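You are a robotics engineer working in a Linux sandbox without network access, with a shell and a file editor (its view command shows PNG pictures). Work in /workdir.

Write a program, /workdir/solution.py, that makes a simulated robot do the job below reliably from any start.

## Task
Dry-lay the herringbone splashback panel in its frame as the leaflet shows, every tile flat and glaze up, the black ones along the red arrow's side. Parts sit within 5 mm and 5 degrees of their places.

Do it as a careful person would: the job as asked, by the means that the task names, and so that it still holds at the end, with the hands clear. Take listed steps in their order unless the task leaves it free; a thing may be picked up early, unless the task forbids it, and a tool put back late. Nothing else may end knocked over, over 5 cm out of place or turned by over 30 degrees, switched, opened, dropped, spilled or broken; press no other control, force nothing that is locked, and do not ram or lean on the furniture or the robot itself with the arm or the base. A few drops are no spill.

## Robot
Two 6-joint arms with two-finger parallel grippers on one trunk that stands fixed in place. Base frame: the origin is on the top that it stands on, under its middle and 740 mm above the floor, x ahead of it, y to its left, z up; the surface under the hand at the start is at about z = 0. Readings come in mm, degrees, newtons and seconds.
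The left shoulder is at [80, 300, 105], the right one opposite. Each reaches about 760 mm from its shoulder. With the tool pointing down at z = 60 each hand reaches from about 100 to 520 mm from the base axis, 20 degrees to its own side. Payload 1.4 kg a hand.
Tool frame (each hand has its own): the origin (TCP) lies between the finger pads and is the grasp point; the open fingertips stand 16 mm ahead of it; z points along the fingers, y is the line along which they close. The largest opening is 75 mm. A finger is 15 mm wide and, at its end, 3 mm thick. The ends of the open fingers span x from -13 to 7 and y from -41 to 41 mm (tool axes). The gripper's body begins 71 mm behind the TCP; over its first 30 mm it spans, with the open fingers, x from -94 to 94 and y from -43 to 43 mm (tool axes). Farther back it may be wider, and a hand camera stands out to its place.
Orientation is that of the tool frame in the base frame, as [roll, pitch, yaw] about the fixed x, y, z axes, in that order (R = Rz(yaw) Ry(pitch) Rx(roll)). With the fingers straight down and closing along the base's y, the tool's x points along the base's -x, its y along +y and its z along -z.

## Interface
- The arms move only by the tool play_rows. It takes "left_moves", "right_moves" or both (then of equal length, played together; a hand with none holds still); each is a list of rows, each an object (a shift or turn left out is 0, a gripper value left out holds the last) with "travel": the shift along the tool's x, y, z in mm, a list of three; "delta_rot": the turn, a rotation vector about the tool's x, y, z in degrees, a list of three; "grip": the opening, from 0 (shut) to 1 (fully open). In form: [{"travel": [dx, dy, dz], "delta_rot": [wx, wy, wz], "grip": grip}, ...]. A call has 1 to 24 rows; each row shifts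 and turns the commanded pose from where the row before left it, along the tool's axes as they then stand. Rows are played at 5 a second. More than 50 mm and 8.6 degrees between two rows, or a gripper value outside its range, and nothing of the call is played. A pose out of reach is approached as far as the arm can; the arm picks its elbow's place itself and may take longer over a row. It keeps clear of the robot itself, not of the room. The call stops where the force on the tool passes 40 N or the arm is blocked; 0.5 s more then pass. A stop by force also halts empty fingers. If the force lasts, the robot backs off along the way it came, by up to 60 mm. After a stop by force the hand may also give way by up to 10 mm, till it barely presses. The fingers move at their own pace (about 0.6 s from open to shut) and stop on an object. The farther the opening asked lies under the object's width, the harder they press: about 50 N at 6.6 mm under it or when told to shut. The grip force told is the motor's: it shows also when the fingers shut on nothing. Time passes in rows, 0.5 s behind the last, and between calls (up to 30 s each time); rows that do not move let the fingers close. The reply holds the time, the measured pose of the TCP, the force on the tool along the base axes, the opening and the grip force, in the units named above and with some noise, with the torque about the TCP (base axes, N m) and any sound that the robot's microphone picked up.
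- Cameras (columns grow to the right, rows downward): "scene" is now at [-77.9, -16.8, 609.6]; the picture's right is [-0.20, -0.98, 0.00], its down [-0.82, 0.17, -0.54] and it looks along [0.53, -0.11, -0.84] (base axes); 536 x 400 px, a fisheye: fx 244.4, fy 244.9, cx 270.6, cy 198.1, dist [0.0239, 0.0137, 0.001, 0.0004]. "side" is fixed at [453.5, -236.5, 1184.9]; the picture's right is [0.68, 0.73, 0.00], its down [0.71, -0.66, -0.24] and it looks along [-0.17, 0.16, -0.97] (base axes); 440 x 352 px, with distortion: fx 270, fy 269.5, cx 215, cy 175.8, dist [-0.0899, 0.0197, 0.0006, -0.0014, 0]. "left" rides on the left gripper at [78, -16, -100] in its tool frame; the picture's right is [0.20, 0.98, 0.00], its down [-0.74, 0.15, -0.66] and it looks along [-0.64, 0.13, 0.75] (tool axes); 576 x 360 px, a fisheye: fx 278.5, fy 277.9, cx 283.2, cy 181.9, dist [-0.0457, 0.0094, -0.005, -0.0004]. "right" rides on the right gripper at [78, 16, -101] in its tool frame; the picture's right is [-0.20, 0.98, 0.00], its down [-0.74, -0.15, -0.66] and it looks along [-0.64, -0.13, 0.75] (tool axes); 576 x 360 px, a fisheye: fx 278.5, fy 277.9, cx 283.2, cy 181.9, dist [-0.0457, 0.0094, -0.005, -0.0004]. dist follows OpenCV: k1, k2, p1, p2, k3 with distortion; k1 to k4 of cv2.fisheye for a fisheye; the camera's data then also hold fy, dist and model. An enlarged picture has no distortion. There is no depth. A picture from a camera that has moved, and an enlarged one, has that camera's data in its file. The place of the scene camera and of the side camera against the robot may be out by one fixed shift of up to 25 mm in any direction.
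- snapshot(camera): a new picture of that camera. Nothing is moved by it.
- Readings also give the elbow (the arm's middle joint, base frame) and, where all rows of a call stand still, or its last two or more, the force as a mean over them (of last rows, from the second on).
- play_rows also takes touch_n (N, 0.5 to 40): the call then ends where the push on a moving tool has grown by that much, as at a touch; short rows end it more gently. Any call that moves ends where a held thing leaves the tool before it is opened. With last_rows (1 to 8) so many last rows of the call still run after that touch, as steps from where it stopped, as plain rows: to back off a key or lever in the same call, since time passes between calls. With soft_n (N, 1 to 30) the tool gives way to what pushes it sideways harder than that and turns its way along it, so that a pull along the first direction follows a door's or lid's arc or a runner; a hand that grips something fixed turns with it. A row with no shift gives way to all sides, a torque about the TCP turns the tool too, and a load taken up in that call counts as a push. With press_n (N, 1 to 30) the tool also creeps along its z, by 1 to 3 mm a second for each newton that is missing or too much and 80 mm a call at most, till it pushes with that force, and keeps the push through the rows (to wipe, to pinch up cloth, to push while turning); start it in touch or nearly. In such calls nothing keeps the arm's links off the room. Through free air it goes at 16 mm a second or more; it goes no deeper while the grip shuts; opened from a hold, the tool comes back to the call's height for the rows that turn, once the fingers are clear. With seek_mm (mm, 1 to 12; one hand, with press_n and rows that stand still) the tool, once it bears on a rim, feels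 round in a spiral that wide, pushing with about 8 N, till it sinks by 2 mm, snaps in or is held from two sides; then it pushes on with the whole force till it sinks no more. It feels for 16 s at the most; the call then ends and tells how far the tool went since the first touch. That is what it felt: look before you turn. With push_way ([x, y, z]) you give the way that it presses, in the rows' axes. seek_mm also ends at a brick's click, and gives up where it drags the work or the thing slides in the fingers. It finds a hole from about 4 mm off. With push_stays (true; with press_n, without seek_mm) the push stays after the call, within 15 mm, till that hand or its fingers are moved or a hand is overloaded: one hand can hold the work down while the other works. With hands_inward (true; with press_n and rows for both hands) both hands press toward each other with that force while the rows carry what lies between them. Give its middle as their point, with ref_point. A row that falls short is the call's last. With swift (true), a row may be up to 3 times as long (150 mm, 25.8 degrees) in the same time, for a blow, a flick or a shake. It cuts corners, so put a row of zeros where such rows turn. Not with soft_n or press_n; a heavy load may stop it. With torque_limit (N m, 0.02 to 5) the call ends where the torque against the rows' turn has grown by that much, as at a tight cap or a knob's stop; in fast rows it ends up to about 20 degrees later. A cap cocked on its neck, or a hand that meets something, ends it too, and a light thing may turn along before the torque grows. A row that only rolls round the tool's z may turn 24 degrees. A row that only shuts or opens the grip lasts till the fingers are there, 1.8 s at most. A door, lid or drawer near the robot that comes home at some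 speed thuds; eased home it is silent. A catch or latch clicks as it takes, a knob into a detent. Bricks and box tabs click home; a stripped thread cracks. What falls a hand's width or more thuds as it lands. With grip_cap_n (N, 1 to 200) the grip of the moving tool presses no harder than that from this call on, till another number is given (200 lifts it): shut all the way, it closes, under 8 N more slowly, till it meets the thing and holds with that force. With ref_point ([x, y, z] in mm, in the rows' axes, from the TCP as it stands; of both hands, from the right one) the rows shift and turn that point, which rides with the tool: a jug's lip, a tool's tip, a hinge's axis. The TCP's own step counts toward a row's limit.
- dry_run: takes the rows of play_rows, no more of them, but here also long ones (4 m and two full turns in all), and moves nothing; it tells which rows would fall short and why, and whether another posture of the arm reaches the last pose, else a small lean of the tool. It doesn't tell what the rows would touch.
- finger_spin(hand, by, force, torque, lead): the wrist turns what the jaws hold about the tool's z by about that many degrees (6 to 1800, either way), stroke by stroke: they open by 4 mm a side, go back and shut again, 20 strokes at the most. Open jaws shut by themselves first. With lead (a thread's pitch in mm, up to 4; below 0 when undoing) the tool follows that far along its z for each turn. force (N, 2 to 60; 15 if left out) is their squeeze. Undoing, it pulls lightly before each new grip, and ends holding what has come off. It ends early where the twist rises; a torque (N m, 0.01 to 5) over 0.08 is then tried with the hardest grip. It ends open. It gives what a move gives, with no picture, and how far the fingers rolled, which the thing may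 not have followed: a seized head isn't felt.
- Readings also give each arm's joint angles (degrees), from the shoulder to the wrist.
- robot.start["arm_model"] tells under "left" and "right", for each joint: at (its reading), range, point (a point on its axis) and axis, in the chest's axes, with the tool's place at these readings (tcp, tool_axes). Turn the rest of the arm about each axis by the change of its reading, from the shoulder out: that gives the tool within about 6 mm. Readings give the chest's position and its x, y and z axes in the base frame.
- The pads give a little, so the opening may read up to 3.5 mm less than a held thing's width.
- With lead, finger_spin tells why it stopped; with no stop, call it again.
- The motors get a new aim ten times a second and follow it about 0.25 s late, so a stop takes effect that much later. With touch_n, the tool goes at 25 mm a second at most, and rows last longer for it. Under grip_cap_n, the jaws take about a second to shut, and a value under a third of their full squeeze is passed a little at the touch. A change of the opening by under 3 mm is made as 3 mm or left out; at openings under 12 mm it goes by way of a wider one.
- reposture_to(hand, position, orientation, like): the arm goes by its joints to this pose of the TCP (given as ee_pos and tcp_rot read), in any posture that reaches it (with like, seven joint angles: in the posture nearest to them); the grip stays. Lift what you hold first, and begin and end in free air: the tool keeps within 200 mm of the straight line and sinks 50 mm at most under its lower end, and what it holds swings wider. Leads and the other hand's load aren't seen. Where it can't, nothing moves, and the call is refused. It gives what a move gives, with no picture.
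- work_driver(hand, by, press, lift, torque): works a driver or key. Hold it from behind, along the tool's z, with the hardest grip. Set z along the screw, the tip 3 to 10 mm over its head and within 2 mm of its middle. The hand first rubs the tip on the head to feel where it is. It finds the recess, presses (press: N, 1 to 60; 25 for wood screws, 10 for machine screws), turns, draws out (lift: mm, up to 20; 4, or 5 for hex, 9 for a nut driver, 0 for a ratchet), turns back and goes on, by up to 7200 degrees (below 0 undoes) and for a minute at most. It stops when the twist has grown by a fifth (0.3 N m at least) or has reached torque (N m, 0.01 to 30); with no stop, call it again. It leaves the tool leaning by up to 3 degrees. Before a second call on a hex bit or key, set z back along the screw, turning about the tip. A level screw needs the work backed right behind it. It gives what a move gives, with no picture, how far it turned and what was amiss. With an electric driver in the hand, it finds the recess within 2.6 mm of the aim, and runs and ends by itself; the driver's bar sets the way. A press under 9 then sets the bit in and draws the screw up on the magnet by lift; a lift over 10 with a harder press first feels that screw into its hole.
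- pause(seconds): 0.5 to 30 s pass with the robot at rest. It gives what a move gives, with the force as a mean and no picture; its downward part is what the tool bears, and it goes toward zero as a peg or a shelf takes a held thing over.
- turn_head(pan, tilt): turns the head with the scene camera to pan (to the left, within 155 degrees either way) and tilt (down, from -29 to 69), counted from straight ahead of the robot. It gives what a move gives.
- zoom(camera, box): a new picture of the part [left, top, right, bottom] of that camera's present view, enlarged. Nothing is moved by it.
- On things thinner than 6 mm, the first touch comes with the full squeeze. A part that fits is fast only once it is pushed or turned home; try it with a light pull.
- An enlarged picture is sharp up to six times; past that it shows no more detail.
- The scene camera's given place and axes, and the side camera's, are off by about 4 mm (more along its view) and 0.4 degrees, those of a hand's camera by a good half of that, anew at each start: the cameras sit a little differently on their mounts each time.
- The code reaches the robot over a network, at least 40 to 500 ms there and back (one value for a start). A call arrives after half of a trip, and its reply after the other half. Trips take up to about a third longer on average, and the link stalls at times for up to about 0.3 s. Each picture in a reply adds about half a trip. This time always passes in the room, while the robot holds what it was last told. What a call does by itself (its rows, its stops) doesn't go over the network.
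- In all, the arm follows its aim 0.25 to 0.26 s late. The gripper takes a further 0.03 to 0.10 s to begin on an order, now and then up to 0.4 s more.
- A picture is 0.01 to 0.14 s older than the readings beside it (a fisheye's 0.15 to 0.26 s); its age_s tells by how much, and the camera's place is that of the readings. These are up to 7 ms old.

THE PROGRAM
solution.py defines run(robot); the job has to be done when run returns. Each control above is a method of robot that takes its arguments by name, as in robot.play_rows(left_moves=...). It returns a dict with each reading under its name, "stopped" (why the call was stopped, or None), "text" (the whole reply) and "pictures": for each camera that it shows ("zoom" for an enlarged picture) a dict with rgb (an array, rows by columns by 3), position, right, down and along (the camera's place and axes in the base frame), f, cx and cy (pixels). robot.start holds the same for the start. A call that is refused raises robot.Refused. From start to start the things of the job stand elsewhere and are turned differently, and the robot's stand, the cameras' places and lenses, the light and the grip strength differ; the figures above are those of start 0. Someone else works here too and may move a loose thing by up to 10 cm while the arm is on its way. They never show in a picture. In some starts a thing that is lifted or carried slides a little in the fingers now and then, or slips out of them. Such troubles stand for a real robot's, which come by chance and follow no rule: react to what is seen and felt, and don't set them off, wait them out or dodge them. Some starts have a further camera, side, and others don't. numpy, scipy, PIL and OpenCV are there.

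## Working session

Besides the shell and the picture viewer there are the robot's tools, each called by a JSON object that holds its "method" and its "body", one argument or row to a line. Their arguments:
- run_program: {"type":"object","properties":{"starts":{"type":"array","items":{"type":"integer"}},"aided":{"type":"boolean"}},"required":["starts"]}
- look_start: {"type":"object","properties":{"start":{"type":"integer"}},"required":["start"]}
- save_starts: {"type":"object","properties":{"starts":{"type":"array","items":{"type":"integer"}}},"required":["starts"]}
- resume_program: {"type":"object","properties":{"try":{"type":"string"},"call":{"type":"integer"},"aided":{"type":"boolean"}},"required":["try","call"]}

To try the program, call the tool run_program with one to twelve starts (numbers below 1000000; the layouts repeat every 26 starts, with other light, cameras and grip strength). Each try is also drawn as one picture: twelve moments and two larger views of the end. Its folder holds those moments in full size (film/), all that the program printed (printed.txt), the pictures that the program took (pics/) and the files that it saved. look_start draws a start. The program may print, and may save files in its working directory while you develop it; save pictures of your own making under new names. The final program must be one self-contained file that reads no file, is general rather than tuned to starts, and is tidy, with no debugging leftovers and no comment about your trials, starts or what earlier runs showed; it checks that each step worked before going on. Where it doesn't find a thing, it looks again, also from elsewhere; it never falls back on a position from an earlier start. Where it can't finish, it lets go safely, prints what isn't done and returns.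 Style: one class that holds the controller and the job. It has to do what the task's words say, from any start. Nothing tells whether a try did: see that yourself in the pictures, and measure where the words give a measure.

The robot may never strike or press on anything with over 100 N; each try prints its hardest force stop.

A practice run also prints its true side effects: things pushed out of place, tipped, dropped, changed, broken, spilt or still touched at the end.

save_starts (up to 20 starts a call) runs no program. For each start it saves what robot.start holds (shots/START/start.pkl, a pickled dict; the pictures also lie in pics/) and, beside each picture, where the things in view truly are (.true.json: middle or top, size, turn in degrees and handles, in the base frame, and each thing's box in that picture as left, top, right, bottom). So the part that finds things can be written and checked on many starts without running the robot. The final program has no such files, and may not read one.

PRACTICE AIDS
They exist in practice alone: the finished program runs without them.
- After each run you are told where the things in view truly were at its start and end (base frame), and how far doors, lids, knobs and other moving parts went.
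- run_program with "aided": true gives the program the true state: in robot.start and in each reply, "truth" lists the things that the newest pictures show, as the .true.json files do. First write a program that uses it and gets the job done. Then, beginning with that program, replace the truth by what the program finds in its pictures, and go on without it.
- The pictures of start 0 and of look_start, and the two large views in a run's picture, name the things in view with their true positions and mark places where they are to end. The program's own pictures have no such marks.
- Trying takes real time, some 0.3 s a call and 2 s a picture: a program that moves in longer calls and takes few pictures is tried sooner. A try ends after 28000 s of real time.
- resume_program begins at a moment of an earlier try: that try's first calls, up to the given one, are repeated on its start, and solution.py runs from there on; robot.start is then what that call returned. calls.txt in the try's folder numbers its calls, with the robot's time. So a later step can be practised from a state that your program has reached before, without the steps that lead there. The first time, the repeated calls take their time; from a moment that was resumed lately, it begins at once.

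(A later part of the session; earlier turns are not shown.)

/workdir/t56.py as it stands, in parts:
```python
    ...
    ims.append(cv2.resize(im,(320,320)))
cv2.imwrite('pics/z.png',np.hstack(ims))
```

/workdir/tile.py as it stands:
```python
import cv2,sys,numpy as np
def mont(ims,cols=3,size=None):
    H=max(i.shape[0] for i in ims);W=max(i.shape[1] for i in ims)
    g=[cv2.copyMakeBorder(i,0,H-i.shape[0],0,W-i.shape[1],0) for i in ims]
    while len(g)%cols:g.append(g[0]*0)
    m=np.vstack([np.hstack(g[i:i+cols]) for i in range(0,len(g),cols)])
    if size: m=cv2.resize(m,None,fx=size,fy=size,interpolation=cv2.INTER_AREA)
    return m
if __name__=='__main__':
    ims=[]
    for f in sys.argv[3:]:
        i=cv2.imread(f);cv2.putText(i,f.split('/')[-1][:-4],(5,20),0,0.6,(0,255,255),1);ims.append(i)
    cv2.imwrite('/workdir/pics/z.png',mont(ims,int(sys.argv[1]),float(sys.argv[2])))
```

{"method": "run_program", "body": {
  "starts": [130,132,133,135,136,138,140,142,144,146,148,150],
  "aided": false
}}

```text
start 130: the program ran to its end; ended at 986 s after 776 calls; force stops 0; side effects: none; picture: runs/043_start130/film.png
truly, at the start (base frame, mm): black pencil tile middle [501.0, -72.0, 8.0], turned -129.0 degrees; black pencil tile middle [336.0, -447.0, 8.0], turned -16.0 degrees; black pencil tile middle [333.0, 250.0, 8.0], turned 175.0 degrees; square blue tile middle [437.0, -340.0, 6.0], turned 77.0 degrees; white tile middle [566.0, -290.0, 6.0], turned 85.0 degrees; white tile middle [599.0, -468.0, 6.0], turned -79.0 degrees; square blue tile middle [357.0, -258.0, 6.0], turned -6.0 degrees; green tile middle [396.0, 478.0, 6.0], turned -153.0 degrees; green tile middle [367.0, 175.0, 6.0], turned 7.0 degrees; green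 tile middle [200.0, 398.0, 6.0], turned -66.0 degrees; green tile middle [207.0, 283.0, 6.0], turned 12.0 degrees; white tile middle [409.0, -578.0, 6.0], turned -180.0 degrees; white tile middle [243.0, -367.0, 6.0], turned 8.0 degrees; white tile middle [154.0, -495.0, 6.0], turned 88.0 degrees; square blue tile middle [551.0, 311.0, 6.0], turned 142.0 degrees; square blue tile middle [452.0, 345.0, 6.0], turned 168.0 degrees
truly, at the end (base frame, mm): black pencil tile middle [425.0, -152.0, 17.0], turned -90.0 degrees; black pencil tile middle [425.0, -49.0, 17.0], turned 90.0 degrees; black pencil tile middle [425.0, 55.0, 17.0], turned 90.0 degrees; square blue tile middle [233.0, -24.0, 15.0], turned -90.0 degrees; white tile middle [259.0, -75.0, 15.0], turned 180.0 degrees; white tile middle [311.0, -127.0, 15.0], turned -180.0 degrees; square blue tile middle [388.0, -24.0, 15.0], turned -90.0 degrees; green tile middle [233.0, 55.0, 15.0], turned 90.0 degrees; green tile middle [337.0, -50.0, 15.0], turned -90.0 degrees; green tile middle [233.0, -152.0, 15.0], turned 90.0 degrees; green tile middle [285.0, 2.0, 15.0], turned -90.0 degrees; white tile middle [362.0, 28.0, 15.0], turned 180.0 degrees; white tile middle [311.0, 80.0, 15.0], turned 0.0 degrees; white tile middle [362.0, -179.0, 15.0], turned -180.0 degrees; square blue tile middle [285.0, -179.0, 15.0], turned 90.0 degrees; square blue tile middle [388.0, 80.0, 15.0], turned 180.0 degrees
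The panel is laid.

start 132: the program ran to its end; ended at 1090 s after 835 calls; force stops 0; side effects: none; picture: runs/043_start132/film.png
truly, at the start (base frame, mm): black pencil tile middle [482.0, 137.0, 8.0], turned -106.0 degrees; black pencil tile middle [391.0, -354.0, 8.0], turned -168.0 degrees; black pencil tile middle [370.0, 360.0, 8.0], turned -27.0 degrees; square blue tile middle [543.0, -297.0, 6.0], turned -97.0 degrees; white tile middle [333.0, -187.0, 6.0], turned 91.0 degrees; white tile middle [377.0, -73.0, 6.0], turned -2.0 degrees; square blue tile middle [515.0, -63.0, 6.0], turned -167.0 degrees; green tile middle [348.0, 649.0, 6.0], turned -152.0 degrees; green tile middle [597.0, 454.0, 6.0], turned -159.0 degrees; green tile middle [155.0, 592.0, 6.0], turned -29.0 degrees; green tile middle [140.0, 453.0, 6.0], turned 24.0 degrees; white tile middle [223.0, -362.0, 6.0], turned -60.0 degrees; white tile middle [131.0, -186.0, 6.0], turned -55.0 degrees; white tile middle [235.0, -80.0, 6.0], turned -8.0 degrees; square blue tile middle [381.0, 460.0, 6.0], turned -126.0 degrees; square blue tile middle [506.0, 267.0, 6.0], turned -98.0 degrees
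truly, at the end (base frame, mm): black pencil tile middle [425.0, 151.0, 17.0], turned 90.0 degrees; black pencil tile middle [425.0, 48.0, 17.0], turned -90.0 degrees; black pencil tile middle [425.0, 255.0, 17.0], turned 90.0 degrees; square blue tile middle [285.0, 20.0, 15.0], turned 90.0 degrees; white tile middle [259.0, 124.0, 15.0], turned 0.0 degrees; white tile middle [362.0, 228.0, 15.0], turned 0.0 degrees; square blue tile middle [233.0, 176.0, 15.0], turned -90.0 degrees; green tile middle [233.0, 253.0, 15.0], turned 90.0 degrees; green tile middle [337.0, 150.0, 15.0], turned 90.0 degrees; green tile middle [285.0, 202.0, 15.0], turned -90.0 degrees; green tile middle [233.0, 47.0, 15.0], turned -90.0 degrees; white tile middle [311.0, 72.0, 15.0], turned 0.0 degrees; white tile middle [362.0, 21.0, 15.0], turned 0.0 degrees; white tile middle [311.0, 280.0, 15.0], turned 0.0 degrees; square blue tile middle [388.0, 176.0, 15.0], turned -180.0 degrees; square blue tile middle [388.0, 281.0, 15.0], turned 0.0 degrees
green tile (column 4, row 2): the green tile is not where it was
The panel is laid.

start 133: the program ran to its end; ended at 900 s after 700 calls; force stops 0; side effects: none; picture: runs/043_start133/film.png
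truly, at the start (base frame, mm): black pencil tile middle [541.0, -231.0, 8.0], turned -84.0 degrees; black pencil tile middle [581.0, -556.0, 8.0], turned 73.0 degrees; black pencil tile middle [397.0, 187.0, 8.0], turned -16.0 degrees; square blue tile middle [533.0, -335.0, 6.0], turned -7.0 degrees; white tile middle [464.0, -573.0, 6.0], turned -3.0 degrees; white tile middle [376.0, -491.0, 6.0], turned 177.0 degrees; square blue tile middle [354.0, -703.0, 6.0], turned 107.0 degrees; green tile middle [368.0, 80.0, 6.0], turned 154.0 degrees; green tile middle [379.0, -17.0, 6.0], turned 3.0 degrees; green tile middle [167.0, 211.0, 6.0], turned 41.0 degrees; green tile middle [236.0, 81.0, 6.0], turned -105.0 degrees; white tile middle [78.0, -541.0, 6.0], turned 24.0 degrees; white tile middle [228.0, -668.0, 6.0], turned 59.0 degrees; white tile middle [220.0, -522.0, 6.0], turned 21.0 degrees; square blue tile middle [603.0, 82.0, 6.0], turned 71.0 degrees; square blue tile middle [518.0, -89.0, 6.0], turned -30.0 degrees
truly, at the end (base frame, mm): black pencil tile middle [425.0, -249.0, 17.0], turned 90.0 degrees; black pencil tile middle [425.0, -352.0, 17.0], turned 90.0 degrees; black pencil tile middle [425.0, -145.0, 17.0], turned -90.0 degrees; square blue tile middle [388.0, -120.0, 15.0], turned 90.0 degrees; white tile middle [362.0, -172.0, 15.0], turned 0.0 degrees; white tile middle [311.0, -120.0, 15.0], turned 180.0 degrees; square blue tile middle [233.0, -224.0, 15.0], turned -90.0 degrees; green tile middle [232.0, -146.0, 15.0], turned 91.0 degrees; green tile middle [337.0, -249.0, 15.0], turned 90.0 degrees; green tile middle [232.0, -353.0, 15.0], turned 90.0 degrees; green tile middle [285.0, -197.0, 15.0], turned -90.0 degrees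; white tile middle [311.0, -327.0, 15.0], turned -180.0 degrees; white tile middle [362.0, -379.0, 15.0], turned -180.0 degrees; white tile middle [259.0, -275.0, 15.0], turned 0.0 degrees; square blue tile middle [284.0, -380.0, 15.0], turned -180.0 degrees; square blue tile middle [388.0, -224.0, 15.0], turned -90.0 degrees
black tile (column 3, row 1): the black tile is not where it was
The panel is laid.

start 135: the program ran to its end; ended at 909 s after 698 calls; force stops 0; side effects: none; picture: runs/043_start135/film.png
truly, at the start (base frame, mm): black pencil tile middle [485.0, 284.0, 8.0], turned -75.0 degrees; black pencil tile middle [498.0, -107.0, 8.0], turned -47.0 degrees; black pencil tile middle [161.0, 423.0, 8.0], turned 98.0 degrees; square blue tile middle [484.0, -5.0, 6.0], turned 66.0 degrees; white tile middle [372.0, -76.0, 6.0], turned -8.0 degrees; white tile middle [380.0, 38.0, 6.0], turned -6.0 degrees; square blue tile middle [499.0, 87.0, 6.0], turned 172.0 degrees; green tile middle [396.0, 613.0, 6.0], turned -11.0 degrees; green tile middle [536.0, 668.0, 6.0], turned 27.0 degrees; green tile middle [119.0, 544.0, 6.0], turned -1.0 degrees; green tile middle [276.0, 497.0, 6.0], turned -89.0 degrees; white tile middle [363.0, -291.0, 6.0], turned 149.0 degrees; white tile middle [217.0, -85.0, 6.0], turned 25.0 degrees; white tile middle [119.0, 64.0, 6.0], turned 13.0 degrees; square blue tile middle [135.0, 634.0, 6.0], turned 5.0 degrees; square blue tile middle [256.0, 725.0, 6.0], turned -34.0 degrees
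truly, at the end (base frame, mm): black pencil tile middle [425.0, 355.0, 17.0], turned 90.0 degrees; black pencil tile middle [425.0, 251.0, 17.0], turned -90.0 degrees; black pencil tile middle [425.0, 148.0, 17.0], turned -90.0 degrees; square blue tile middle [285.0, 120.0, 15.0], turned 90.0 degrees; white tile middle [311.0, 172.0, 15.0], turned 0.0 degrees; white tile middle [259.0, 225.0, 15.0], turned 0.0 degrees; square blue tile middle [233.0, 277.0, 15.0], turned 90.0 degrees; green tile middle [233.0, 148.0, 15.0], turned -90.0 degrees; green tile middle [233.0, 354.0, 15.0], turned 90.0 degrees; green tile middle [285.0, 303.0, 15.0], turned -90.0 degrees; green tile middle [337.0, 250.0, 15.0], turned -90.0 degrees; white tile middle [362.0, 121.0, 15.0], turned -180.0 degrees; white tile middle [311.0, 381.0, 15.0], turned 180.0 degrees; white tile middle [362.0, 329.0, 15.0], turned 0.0 degrees; square blue tile middle [388.0, 380.0, 15.0], turned -90.0 degrees; square blue tile middle [388.0, 277.0, 15.0], turned 0.0 degrees
black tile (column 3, row 1): the tile slipped out of the fingers
The panel is laid.

start 136: the program ran to its end; ended at 1283 s after 896 calls; force stops 0; side effects: none; picture: runs/043_start136/film.png
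truly, at the start (base frame, mm): black pencil tile middle [500.0, -308.0, 8.0], turned -52.0 degrees; black pencil tile middle [276.0, -653.0, 8.0], turned -3.0 degrees; black pencil tile middle [422.0, 110.0, 8.0], turned -90.0 degrees; square blue tile middle [514.0, -718.0, 6.0], turned -55.0 degrees; white tile middle [370.0, -569.0, 6.0], turned -10.0 degrees; white tile middle [450.0, -480.0, 6.0], turned 7.0 degrees; square blue tile middle [523.0, -611.0, 6.0], turned -61.0 degrees; green tile middle [337.0, 122.0, 6.0], turned -22.0 degrees; green tile middle [452.0, -19.0, 6.0], turned 18.0 degrees; green tile middle [138.0, 94.0, 6.0], turned 168.0 degrees; green tile middle [235.0, 268.0, 6.0], turned 178.0 degrees; white tile middle [169.0, -691.0, 6.0], turned 84.0 degrees; white tile middle [102.0, -490.0, 6.0], turned 156.0 degrees; white tile middle [237.0, -502.0, 6.0], turned -14.0 degrees; square blue tile middle [569.0, 74.0, 6.0], turned 141.0 degrees; square blue tile middle [389.0, 274.0, 6.0], turned -28.0 degrees
truly, at the end (base frame, mm): black pencil tile middle [425.0, -145.0, 17.0], turned 90.0 degrees; black pencil tile middle [425.0, -353.0, 17.0], turned 90.0 degrees; black pencil tile middle [425.0, -249.0, 17.0], turned 90.0 degrees; square blue tile middle [233.0, -225.0, 15.0], turned -180.0 degrees; white tile middle [311.0, -120.0, 15.0], turned 0.0 degrees; white tile middle [362.0, -172.0, 15.0], turned 0.0 degrees; square blue tile middle [388.0, -224.0, 15.0], turned -180.0 degrees; green tile middle [285.0, -198.0, 15.0], turned -90.0 degrees; green tile middle [337.0, -250.0, 15.0], turned 90.0 degrees; green tile middle [388.0, -301.0, 15.0], turned 90.0 degrees; green tile middle [233.0, -147.0, 15.0], turned -90.0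 degrees; white tile middle [259.0, -276.0, 15.0], turned -180.0 degrees; white tile middle [362.0, -379.0, 15.0], turned 180.0 degrees; white tile middle [310.0, -328.0, 15.0], turned 0.0 degrees; square blue tile middle [284.0, -379.0, 15.0], turned 0.0 degrees; square blue tile middle [388.0, -121.0, 15.0], turned 0.0 degrees
green tile (column 4, row 2): the tile slipped out of the fingers
green tile (column 1, row 5): the fingers did not get down beside the green tile
blue tile (column 3, row 5): the blue tile is not seen between the fingers
The panel is laid.

start 138: the program ran to its end; ended at 1135 s after 797 calls; force stops 0; side effects: none; picture: runs/043_start138/film.png
truly, at the start (base frame, mm): black pencil tile middle [474.0, -304.0, 8.0], turned 88.0 degrees; black pencil tile middle [445.0, -618.0, 8.0], turned -82.0 degrees; black pencil tile middle [350.0, 226.0, 8.0], turned -146.0 degrees; square blue tile middle [502.0, -421.0, 6.0], turned -105.0 degrees; white tile middle [354.0, -581.0, 6.0], turned 4.0 degrees; white tile middle [367.0, -457.0, 6.0], turned 3.0 degrees; square blue tile middle [622.0, -461.0, 6.0], turned 99.0 degrees; green tile middle [487.0, 241.0, 6.0], turned -31.0 degrees; green tile middle [464.0, 23.0, 6.0], turned -2.0 degrees; green tile middle [115.0, 143.0, 6.0], turned -159.0 degrees; green tile middle [130.0, -106.0, 6.0], turned -90.0 degrees; white tile middle [365.0, -724.0, 6.0], turned -67.0 degrees; white tile middle [94.0, -645.0, 6.0], turned 107.0 degrees; white tile middle [112.0, -508.0, 6.0], turned -139.0 degrees; square blue tile middle [486.0, 100.0, 6.0], turned -164.0 degrees; square blue tile middle [267.0, -27.0, 6.0], turned 82.0 degrees
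truly, at the end (base frame, mm): black pencil tile middle [425.0, -146.0, 17.0], turned 90.0 degrees; black pencil tile middle [425.0, -250.0, 17.0], turned 90.0 degrees; black pencil tile middle [425.0, -353.0, 17.0], turned -90.0 degrees; square blue tile middle [388.0, -223.0, 15.0], turned 0.0 degrees; white tile middle [259.0, -274.0, 15.0], turned 0.0 degrees; white tile middle [362.0, -171.0, 15.0], turned 0.0 degrees; square blue tile middle [285.0, -378.0, 15.0], turned -90.0 degrees; green tile middle [232.0, -145.0, 15.0], turned -90.0 degrees; green tile middle [233.0, -352.0, 15.0], turned -90.0 degrees; green tile middle [337.0, -249.0, 15.0], turned -90.0 degrees; green tile middle [388.0, -301.0, 15.0], turned -90.0 degrees; white tile middle [362.0, -378.0, 15.0], turned 0.0 degrees; white tile middle [311.0, -119.0, 15.0], turned 180.0 degrees; white tile middle [311.0, -326.0, 15.0], turned 0.0 degrees; square blue tile middle [233.0, -223.0, 15.0], turned 180.0 degrees; square blue tile middle [388.0, -120.0, 15.0], turned 90.0 degrees
The panel is laid.

start 140: the program ran to its end; ended at 1081 s after 961 calls; force stops 0; side effects: none; picture: runs/043_start140/film.png
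truly, at the start (base frame, mm): black pencil tile middle [480.0, -162.0, 8.0], turned 90.0 degrees; black pencil tile middle [239.0, -460.0, 8.0], turned -167.0 degrees; black pencil tile middle [497.0, 51.0, 8.0], turned -122.0 degrees; square blue tile middle [507.0, -630.0, 6.0], turned -125.0 degrees; white tile middle [382.0, -481.0, 6.0], turned -26.0 degrees; white tile middle [128.0, -754.0, 6.0], turned -57.0 degrees; square blue tile middle [504.0, -271.0, 6.0], turned 69.0 degrees; green tile middle [377.0, 57.0, 6.0], turned 1.0 degrees; green tile middle [362.0, -24.0, 6.0], turned 2.0 degrees; green tile middle [257.0, 211.0, 6.0], turned -143.0 degrees; green tile middle [189.0, 61.0, 6.0], turned 2.0 degrees; white tile middle [301.0, -726.0, 6.0], turned 88.0 degrees; white tile middle [86.0, -498.0, 6.0], turned -37.0 degrees; white tile middle [550.0, -520.0, 6.0], turned 29.0 degrees; square blue tile middle [425.0, 239.0, 6.0], turned 156.0 degrees; square blue tile middle [584.0, 157.0, 6.0], turned 142.0 degrees
truly, at the end (base frame, mm): black pencil tile middle [425.0, -146.0, 17.0], turned 90.0 degrees; black pencil tile middle [425.0, -354.0, 17.0], turned -90.0 degrees; black pencil tile middle [425.0, -250.0, 17.0], turned -90.0 degrees; square blue tile middle [233.0, -224.0, 15.0], turned 90.0 degrees; white tile middle [311.0, -120.0, 15.0], turned 0.0 degrees; white tile middle [259.0, -275.0, 15.0], turned 0.0 degrees; square blue tile middle [388.0, -120.0, 15.0], turned 0.0 degrees; green tile middle [233.0, -146.0, 15.0], turned 90.0 degrees; green tile middle [388.0, -301.0, 15.0], turned 90.0 degrees; green tile middle [233.0, -353.0, 15.0], turned 90.0 degrees; green tile middle [285.0, -198.0, 15.0], turned 90.0 degrees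; white tile middle [311.0, -327.0, 15.0], turned -180.0 degrees; white tile middle [362.0, -172.0, 15.0], turned 0.0 degrees; white tile middle [362.0, -379.0, 15.0], turned 0.0 degrees; square blue tile middle [388.0, -224.0, 15.0], turned -90.0 degrees; square blue tile middle [285.0, -379.0, 15.0], turned 0.0 degrees
black tile (column 3, row 1): the tile slipped out of the fingers
green tile (column 4, row 2): the tile slipped out of the fingers
white tile (column 5, row 3): the tile slipped out of the fingers
white tile (column 6, row 2): the tile slipped out of the fingers
white tile (column 6, row 2): the tile slipped out of the fingers
The panel is laid.

start 142: the program ran to its end; ended at 1193 s after 870 calls; force stops 0; side effects: none; picture: runs/043_start142/film.png
truly, at the start (base frame, mm): black pencil tile middle [526.0, -263.0, 8.0], turned -106.0 degrees; black pencil tile middle [504.0, -486.0, 8.0], turned -149.0 degrees; black pencil tile middle [233.0, 210.0, 8.0], turned -100.0 degrees; square blue tile middle [504.0, -680.0, 6.0], turned 155.0 degrees; white tile middle [410.0, -774.0, 6.0], turned -159.0 degrees; white tile middle [369.0, -623.0, 6.0], turned -87.0 degrees; square blue tile middle [351.0, -486.0, 6.0], turned 130.0 degrees; green tile middle [594.0, 11.0, 6.0], turned -172.0 degrees; green tile middle [331.0, 12.0, 6.0], turned 53.0 degrees; green tile middle [53.0, 129.0, 6.0], turned 78.0 degrees; green tile middle [475.0, 214.0, 6.0], turned 47.0 degrees; white tile middle [109.0, -702.0, 6.0], turned -145.0 degrees; white tile middle [227.0, -579.0, 6.0], turned 0.0 degrees; white tile middle [222.0, -494.0, 6.0], turned 16.0 degrees; square blue tile middle [433.0, -19.0, 6.0], turned -118.0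 degrees; square blue tile middle [368.0, 127.0, 6.0], turned -160.0 degrees
truly, at the end (base frame, mm): black pencil tile middle [425.0, -145.0, 17.0], turned 90.0 degrees; black pencil tile middle [425.0, -249.0, 17.0], turned 90.0 degrees; black pencil tile middle [425.0, -353.0, 17.0], turned 90.0 degrees; square blue tile middle [285.0, -380.0, 15.0], turned 0.0 degrees; white tile middle [311.0, -328.0, 15.0], turned 0.0 degrees; white tile middle [311.0, -121.0, 15.0], turned 0.0 degrees; square blue tile middle [388.0, -224.0, 15.0], turned -180.0 degrees; green tile middle [233.0, -353.0, 15.0], turned 90.0 degrees; green tile middle [388.0, -301.0, 15.0], turned -90.0 degrees; green tile middle [284.0, -198.0, 15.0], turned 90.0 degrees; green tile middle [233.0, -146.0, 15.0], turned -90.0 degrees; white tile middle [362.0, -379.0, 15.0], turned 0.0 degrees; white tile middle [259.0, -275.0, 15.0], turned 0.0 degrees; white tile middle [362.0, -172.0, 15.0], turned 0.0 degrees; square blue tile middle [388.0, -121.0, 15.0], turned 90.0 degrees; square blue tile middle [233.0, -224.0, 15.0], turned 180.0 degrees
black tile (column 3, row 1): the black tile is not where it was
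The panel is laid.

start 144: the program ran to its end; ended at 811 s after 645 calls; force stops 0; side effects: none; picture: runs/043_start144/film.png
truly, at the start (base frame, mm): black pencil tile middle [507.0, -173.0, 8.0], turned -94.0 degrees; black pencil tile middle [542.0, -491.0, 8.0], turned 0.0 degrees; black pencil tile middle [554.0, 381.0, 8.0], turned -112.0 degrees; square blue tile middle [478.0, -280.0, 6.0], turned -82.0 degrees; white tile middle [363.0, -392.0, 6.0], turned -5.0 degrees; white tile middle [323.0, -306.0, 6.0], turned -172.0 degrees; square blue tile middle [521.0, -400.0, 6.0], turned -57.0 degrees; green tile middle [377.0, 289.0, 6.0], turned 31.0 degrees; green tile middle [285.0, 189.0, 6.0], turned 8.0 degrees; green tile middle [272.0, 301.0, 6.0], turned -84.0 degrees; green tile middle [382.0, 435.0, 6.0], turned -137.0 degrees; white tile middle [182.0, -397.0, 6.0], turned -11.0 degrees; white tile middle [145.0, -175.0, 6.0], turned -86.0 degrees; white tile middle [355.0, -539.0, 6.0], turned -60.0 degrees; square blue tile middle [578.0, 235.0, 6.0], turned 179.0 degrees; square blue tile middle [467.0, 163.0, 6.0], turned 156.0 degrees
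truly, at the end (base frame, mm): black pencil tile middle [425.0, 54.0, 17.0], turned -90.0 degrees; black pencil tile middle [425.0, -50.0, 17.0], turned 90.0 degrees; black pencil tile middle [425.0, -153.0, 17.0], turned 90.0 degrees; square blue tile middle [388.0, -24.0, 15.0], turned 0.0 degrees; white tile middle [259.0, -76.0, 15.0], turned 0.0 degrees; white tile middle [362.0, 29.0, 15.0], turned -180.0 degrees; square blue tile middle [233.0, -24.0, 15.0], turned 90.0 degrees; green tile middle [337.0, -50.0, 15.0], turned -90.0 degrees; green tile middle [388.0, -102.0, 15.0], turned -90.0 degrees; green tile middle [285.0, 2.0, 15.0], turned -90.0 degrees; green tile middle [232.0, 55.0, 15.0], turned 90.0 degrees; white tile middle [362.0, -180.0, 15.0], turned 0.0 degrees; white tile middle [311.0, 80.0, 15.0], turned 0.0 degrees; white tile middle [310.0, -128.0, 15.0], turned 0.0 degrees; square blue tile middle [285.0, -180.0, 15.0], turned 91.0 degrees; square blue tile middle [388.0, 80.0, 15.0], turned -90.0 degrees
white tile (column 1, row 3): the white tile is not where it was
green tile (column 4, row 2): the fingers did not get down beside the green tile
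The panel is laid.

start 146: the program ran to its end; ended at 1210 s after 826 calls; force stops 0; side effects: none; picture: runs/043_start146/film.png
truly, at the start (base frame, mm): black pencil tile middle [433.0, 38.0, 8.0], turned -137.0 degrees; black pencil tile middle [292.0, -50.0, 8.0], turned 43.0 degrees; black pencil tile middle [455.0, 718.0, 8.0], turned 75.0 degrees; square blue tile middle [189.0, -3.0, 6.0], turned -163.0 degrees; white tile middle [573.0, -37.0, 6.0], turned 79.0 degrees; white tile middle [291.0, 54.0, 6.0], turned -6.0 degrees; square blue tile middle [444.0, 142.0, 6.0], turned 80.0 degrees; green tile middle [328.0, 548.0, 6.0], turned 154.0 degrees; green tile middle [122.0, 699.0, 6.0], turned 84.0 degrees; green tile middle [358.0, 683.0, 6.0], turned 10.0 degrees; green tile middle [329.0, 817.0, 6.0], turned 147.0 degrees; white tile middle [63.0, -134.0, 6.0], turned 41.0 degrees; white tile middle [268.0, -196.0, 6.0], turned 123.0 degrees; white tile middle [1.0, 153.0, 6.0], turned -8.0 degrees; square blue tile middle [530.0, 621.0, 6.0], turned -106.0 degrees; square blue tile middle [464.0, 467.0, 6.0], turned 29.0 degrees
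truly, at the end (base frame, mm): black pencil tile middle [375.0, 404.0, 17.0], turned 90.0 degrees; black pencil tile middle [375.0, 300.0, 17.0], turned -90.0 degrees; black pencil tile middle [375.0, 197.0, 17.0], turned -90.0 degrees; square blue tile middle [338.0, 327.0, 15.0], turned 0.0 degrees; white tile middle [312.0, 172.0, 15.0], turned -180.0 degrees; white tile middle [261.0, 430.0, 15.0], turned 0.0 degrees; square blue tile middle [183.0, 326.0, 15.0], turned 90.0 degrees; green tile middle [338.0, 250.0, 15.0], turned 90.0 degrees; green tile middle [182.0, 196.0, 15.0], turned -89.0 degrees; green tile middle [235.0, 353.0, 15.0], turned 90.0 degrees; green tile middle [183.0, 404.0, 15.0], turned 90.0 degrees; white tile middle [208.0, 274.0, 15.0], turned 1.0 degrees; white tile middle [260.0, 223.0, 15.0], turned -179.0 degrees; white tile middle [312.0, 379.0, 15.0], turned -180.0 degrees; square blue tile middle [235.0, 171.0, 15.0], turned -90.0 degrees; square blue tile middle [338.0, 430.0, 15.0], turned -90.0 degrees
black tile (column 1, row 1): the black tile is not where it was
The panel is laid.

start 148: the program ran to its end; ended at 1187 s after 783 calls; force stops 0; side effects: none; picture: runs/043_start148/film.png
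truly, at the start (base frame, mm): black pencil tile middle [519.0, -15.0, 8.0], turned -88.0 degrees; black pencil tile middle [464.0, -520.0, 8.0], turned 9.0 degrees; black pencil tile middle [406.0, 297.0, 8.0], turned -34.0 degrees; square blue tile middle [604.0, -365.0, 6.0], turned -91.0 degrees; white tile middle [417.0, -379.0, 6.0], turned 0.0 degrees; white tile middle [190.0, -275.0, 6.0], turned -45.0 degrees; square blue tile middle [494.0, -168.0, 6.0], turned -110.0 degrees; green tile middle [359.0, 493.0, 6.0], turned -131.0 degrees; green tile middle [341.0, 182.0, 6.0], turned 91.0 degrees; green tile middle [172.0, 437.0, 6.0], turned -94.0 degrees; green tile middle [260.0, 315.0, 6.0], turned 109.0 degrees; white tile middle [307.0, -508.0, 6.0], turned 52.0 degrees; white tile middle [158.0, -421.0, 6.0], turned 21.0 degrees; white tile middle [117.0, -65.0, 6.0], turned 125.0 degrees; square blue tile middle [545.0, 305.0, 6.0], turned -159.0 degrees; square blue tile middle [507.0, 136.0, 6.0], turned -92.0 degrees
truly, at the end (base frame, mm): black pencil tile middle [425.0, -153.0, 17.0], turned -90.0 degrees; black pencil tile middle [425.0, -49.0, 17.0], turned 90.0 degrees; black pencil tile middle [425.0, 55.0, 17.0], turned -90.0 degrees; square blue tile middle [231.0, -24.0, 15.0], turned -91.0 degrees; white tile middle [362.0, 28.0, 15.0], turned 0.0 degrees; white tile middle [310.0, -128.0, 15.0], turned 0.0 degrees; square blue tile middle [388.0, -24.0, 15.0], turned -90.0 degrees; green tile middle [285.0, 3.0, 15.0], turned 90.0 degrees; green tile middle [337.0, -50.0, 15.0], turned 90.0 degrees; green tile middle [233.0, -154.0, 15.0], turned 90.0 degrees; green tile middle [232.0, 54.0, 15.0], turned 89.0 degrees;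 white tile middle [362.0, -180.0, 15.0], turned 0.0 degrees; white tile middle [259.0, -76.0, 15.0], turned 0.0 degrees; white tile middle [311.0, 80.0, 15.0], turned 180.0 degrees; square blue tile middle [388.0, 80.0, 15.0], turned -90.0 degrees; square blue tile middle [285.0, -179.0, 15.0], turned -180.0 degrees
black tile (column 3, row 1): the right arm did not get where it was sent
blue tile (column 1, row 2): the tile slipped out of the fingers
blue tile (column 1, row 2): the tile slipped out of the fingers
white tile (column 2, row 2): the tile slipped out of the fingers
blue tile (column 3, row 2): the tile slipped out of the fingers
blue tile (column 3, row 2): the blue tile is not seen between the fingers
green tile (column 2, row 4): the tile slipped out of the fingers
The panel is laid.

start 150: the program ran to its end; ended at 1240 s after 815 calls; force stops 0; side effects: none; picture: runs/043_start150/film.png
truly, at the start (base frame, mm): black pencil tile middle [518.0, 135.0, 8.0], turned -98.0 degrees; black pencil tile middle [414.0, -272.0, 8.0], turned 102.0 degrees; black pencil tile middle [433.0, 559.0, 8.0], turned -20.0 degrees; square blue tile middle [463.0, -104.0, 6.0], turned -167.0 degrees; white tile middle [509.0, 9.0, 6.0], turned 101.0 degrees; white tile middle [346.0, -145.0, 6.0], turned 91.0 degrees; square blue tile middle [594.0, -212.0, 6.0], turned -142.0 degrees; green tile middle [575.0, 600.0, 6.0], turned -24.0 degrees; green tile middle [388.0, 446.0, 6.0], turned 11.0 degrees; green tile middle [298.0, 603.0, 6.0], turned -135.0 degrees; green tile middle [225.0, 486.0, 6.0], turned 170.0 degrees; white tile middle [314.0, -287.0, 6.0], turned 1.0 degrees; white tile middle [249.0, -196.0, 6.0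], turned -3.0 degrees; white tile middle [134.0, -74.0, 6.0], turned 11.0 degrees; square blue tile middle [541.0, 458.0, 6.0], turned 93.0 degrees; square blue tile middle [380.0, 356.0, 6.0], turned 91.0 degrees
truly, at the end (base frame, mm): black pencil tile middle [425.0, 255.0, 17.0], turned -90.0 degrees; black pencil tile middle [425.0, 46.0, 17.0], turned -90.0 degrees; black pencil tile middle [425.0, 151.0, 17.0], turned -90.0 degrees; square blue tile middle [233.0, 176.0, 15.0], turned -90.0 degrees; white tile middle [362.0, 20.0, 15.0], turned -180.0 degrees; white tile middle [362.0, 228.0, 15.0], turned -180.0 degrees; square blue tile middle [285.0, 21.0, 15.0], turned -90.0 degrees; green tile middle [336.0, 150.0, 15.0], turned -90.0 degrees; green tile middle [388.0, 98.0, 15.0], turned -90.0 degrees; green tile middle [233.0, 47.0, 15.0], turned 90.0 degrees; green tile middle [285.0, 202.0, 15.0], turned 90.0 degrees; white tile middle [311.0, 73.0, 15.0], turned 0.0 degrees; white tile middle [259.0, 124.0, 15.0], turned -180.0 degrees; white tile middle [311.0, 280.0, 15.0], turned 1.0 degrees; square blue tile middle [388.0, 175.0, 15.0], turned 90.0 degrees; square blue tile middle [388.0, 280.0, 15.0], turned 0.0 degrees
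white tile (column 5, row 3): the tile slipped out of the fingers
The panel is laid.
```

```bash
cd /workdir && ls runs/043_start130 runs/043_start130/film; python3 -c "
from PIL import Image
import glob
for f in sorted(glob.glob('runs/043_start130/film/*'))[-3:]+['runs/043_start130/film.png']: print(f, Image.open(f).size if f.endswith('png') else '')"
```

```text
runs/043_start130:
calls.txt
film
film.png
pics
printed.txt
solution.py

runs/043_start130/film:
00_0s.png
01_45s.png
02_93s.png
03_133s.png
04_209s.png
05_331s.png
06_506s.png
07_583s.png
08_689s.png
09_806s.png
10_859s.png
11_986s.png
runs/043_start130/film/09_806s.png (640, 400)
runs/043_start130/film/10_859s.png (640, 400)
runs/043_start130/film/11_986s.png (640, 400)
runs/043_start130/film.png (1280, 1000)
```

View /workdir/runs/043_start140/film.png

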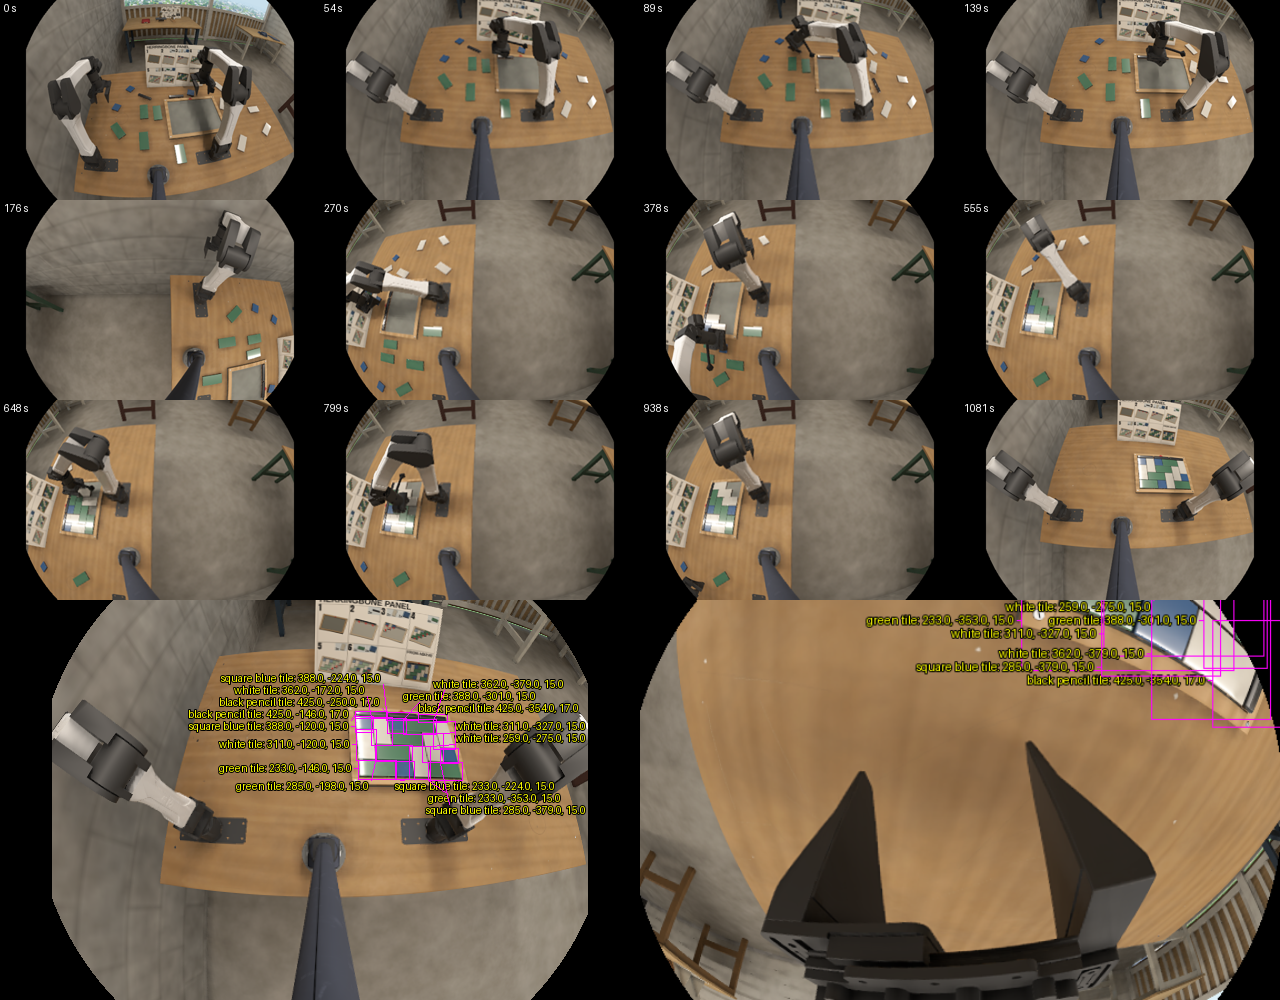

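```bash
cd /workdir && cat > t62.py <<'E'
import cv2,glob,sys,numpy as np
ims=[]
for d in sorted(glob.glob(f'runs/{sys.argv[1]}_start*')):
    im=cv2.imread(sorted(glob.glob(d+'/film/*.png'))[-1]);f=im.astype(float)
    g=((f[...,1]>1.15*f[...,2])&(f[...,1]>1.05*f[...,0])&(f[...,1]>50)).astype('f4')
    s=cv2.GaussianBlur(g,(0,0),18);y,x=np.unravel_index(s.argmax(),s.shape)
    c=cv2.getRectSubPix(im,(170,140),(float(x),float(y)));c=cv2.resize(c,None,fx=2.5,fy=2.5,interpolation=cv2.INTER_CUBIC)
    cv2.putText(c,d.split('start')[1],(5,20),0,.7,(0,255,255),2);ims.append(c)
while len(ims)%4: ims.append(0*ims[0])
cv2.imwrite('pics/z.png',np.vstack([np.hstack(ims[i:i+4]) for i in range(0,len(ims),4)]))
E
python3 t62.py 043
```

```text
(no output)
```

View /workdir/pics/z.png

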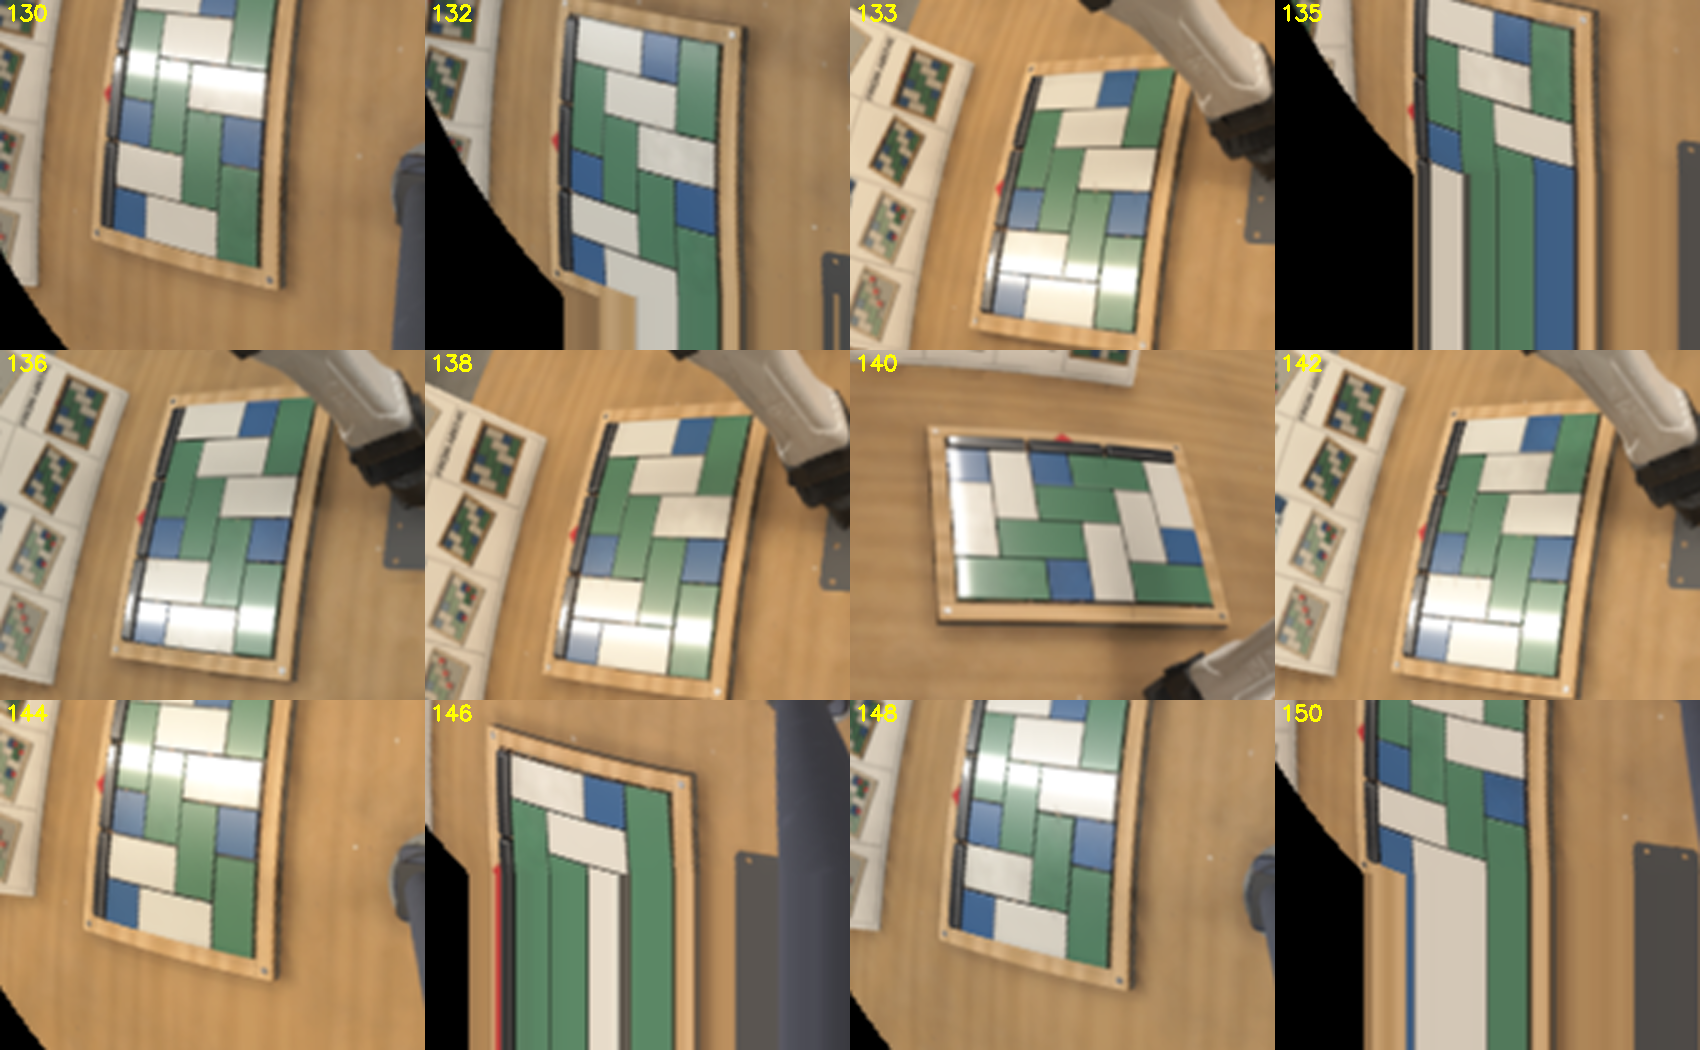

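```bash
cd /workdir && for d in runs/043_start*; do echo $d $(grep turn_head $d/calls.txt | awk '{print $1}' | tr '\n' ' '); done; for s in 135 146 150; do ls runs/043_start$s/pics/*zoom.png | tail -3; done > /tmp/l; python3 tile.py 3 0.8 $(cat /tmp/l)
```

```text
runs/043_start130 1 438 449 459 469 472 674 686 696 706 709
runs/043_start132 1 434 445 455 465 468 502 513 523 533 536 752 763 773 783 786
runs/043_start133 1 389 400 410 420 423
runs/043_start135 1 132 143 153 163 166 619 629 639 649 652
runs/043_start136 1 118 129 139 149 152 536 546 556 566 569 598 608 618 628 631
runs/043_start138 1 385 396 406 416 419 454 464 474 484 487 517 527 537 547 550
runs/043_start140 1 125 136 146 156 159 904
runs/043_start142 1 174 185 195 205 208 238 249 259 269 272 477 487 497 507 510 577 587 597 607 610
runs/043_start144 1 440 450 460 470 473
runs/043_start146 1 89 100 110 120 123 756 766 776 786 789
runs/043_start148 1 506 517 527 537 540
runs/043_start150 1 370 381 391 401 404 436 447 457 467 470 724 735 745 755 758
```

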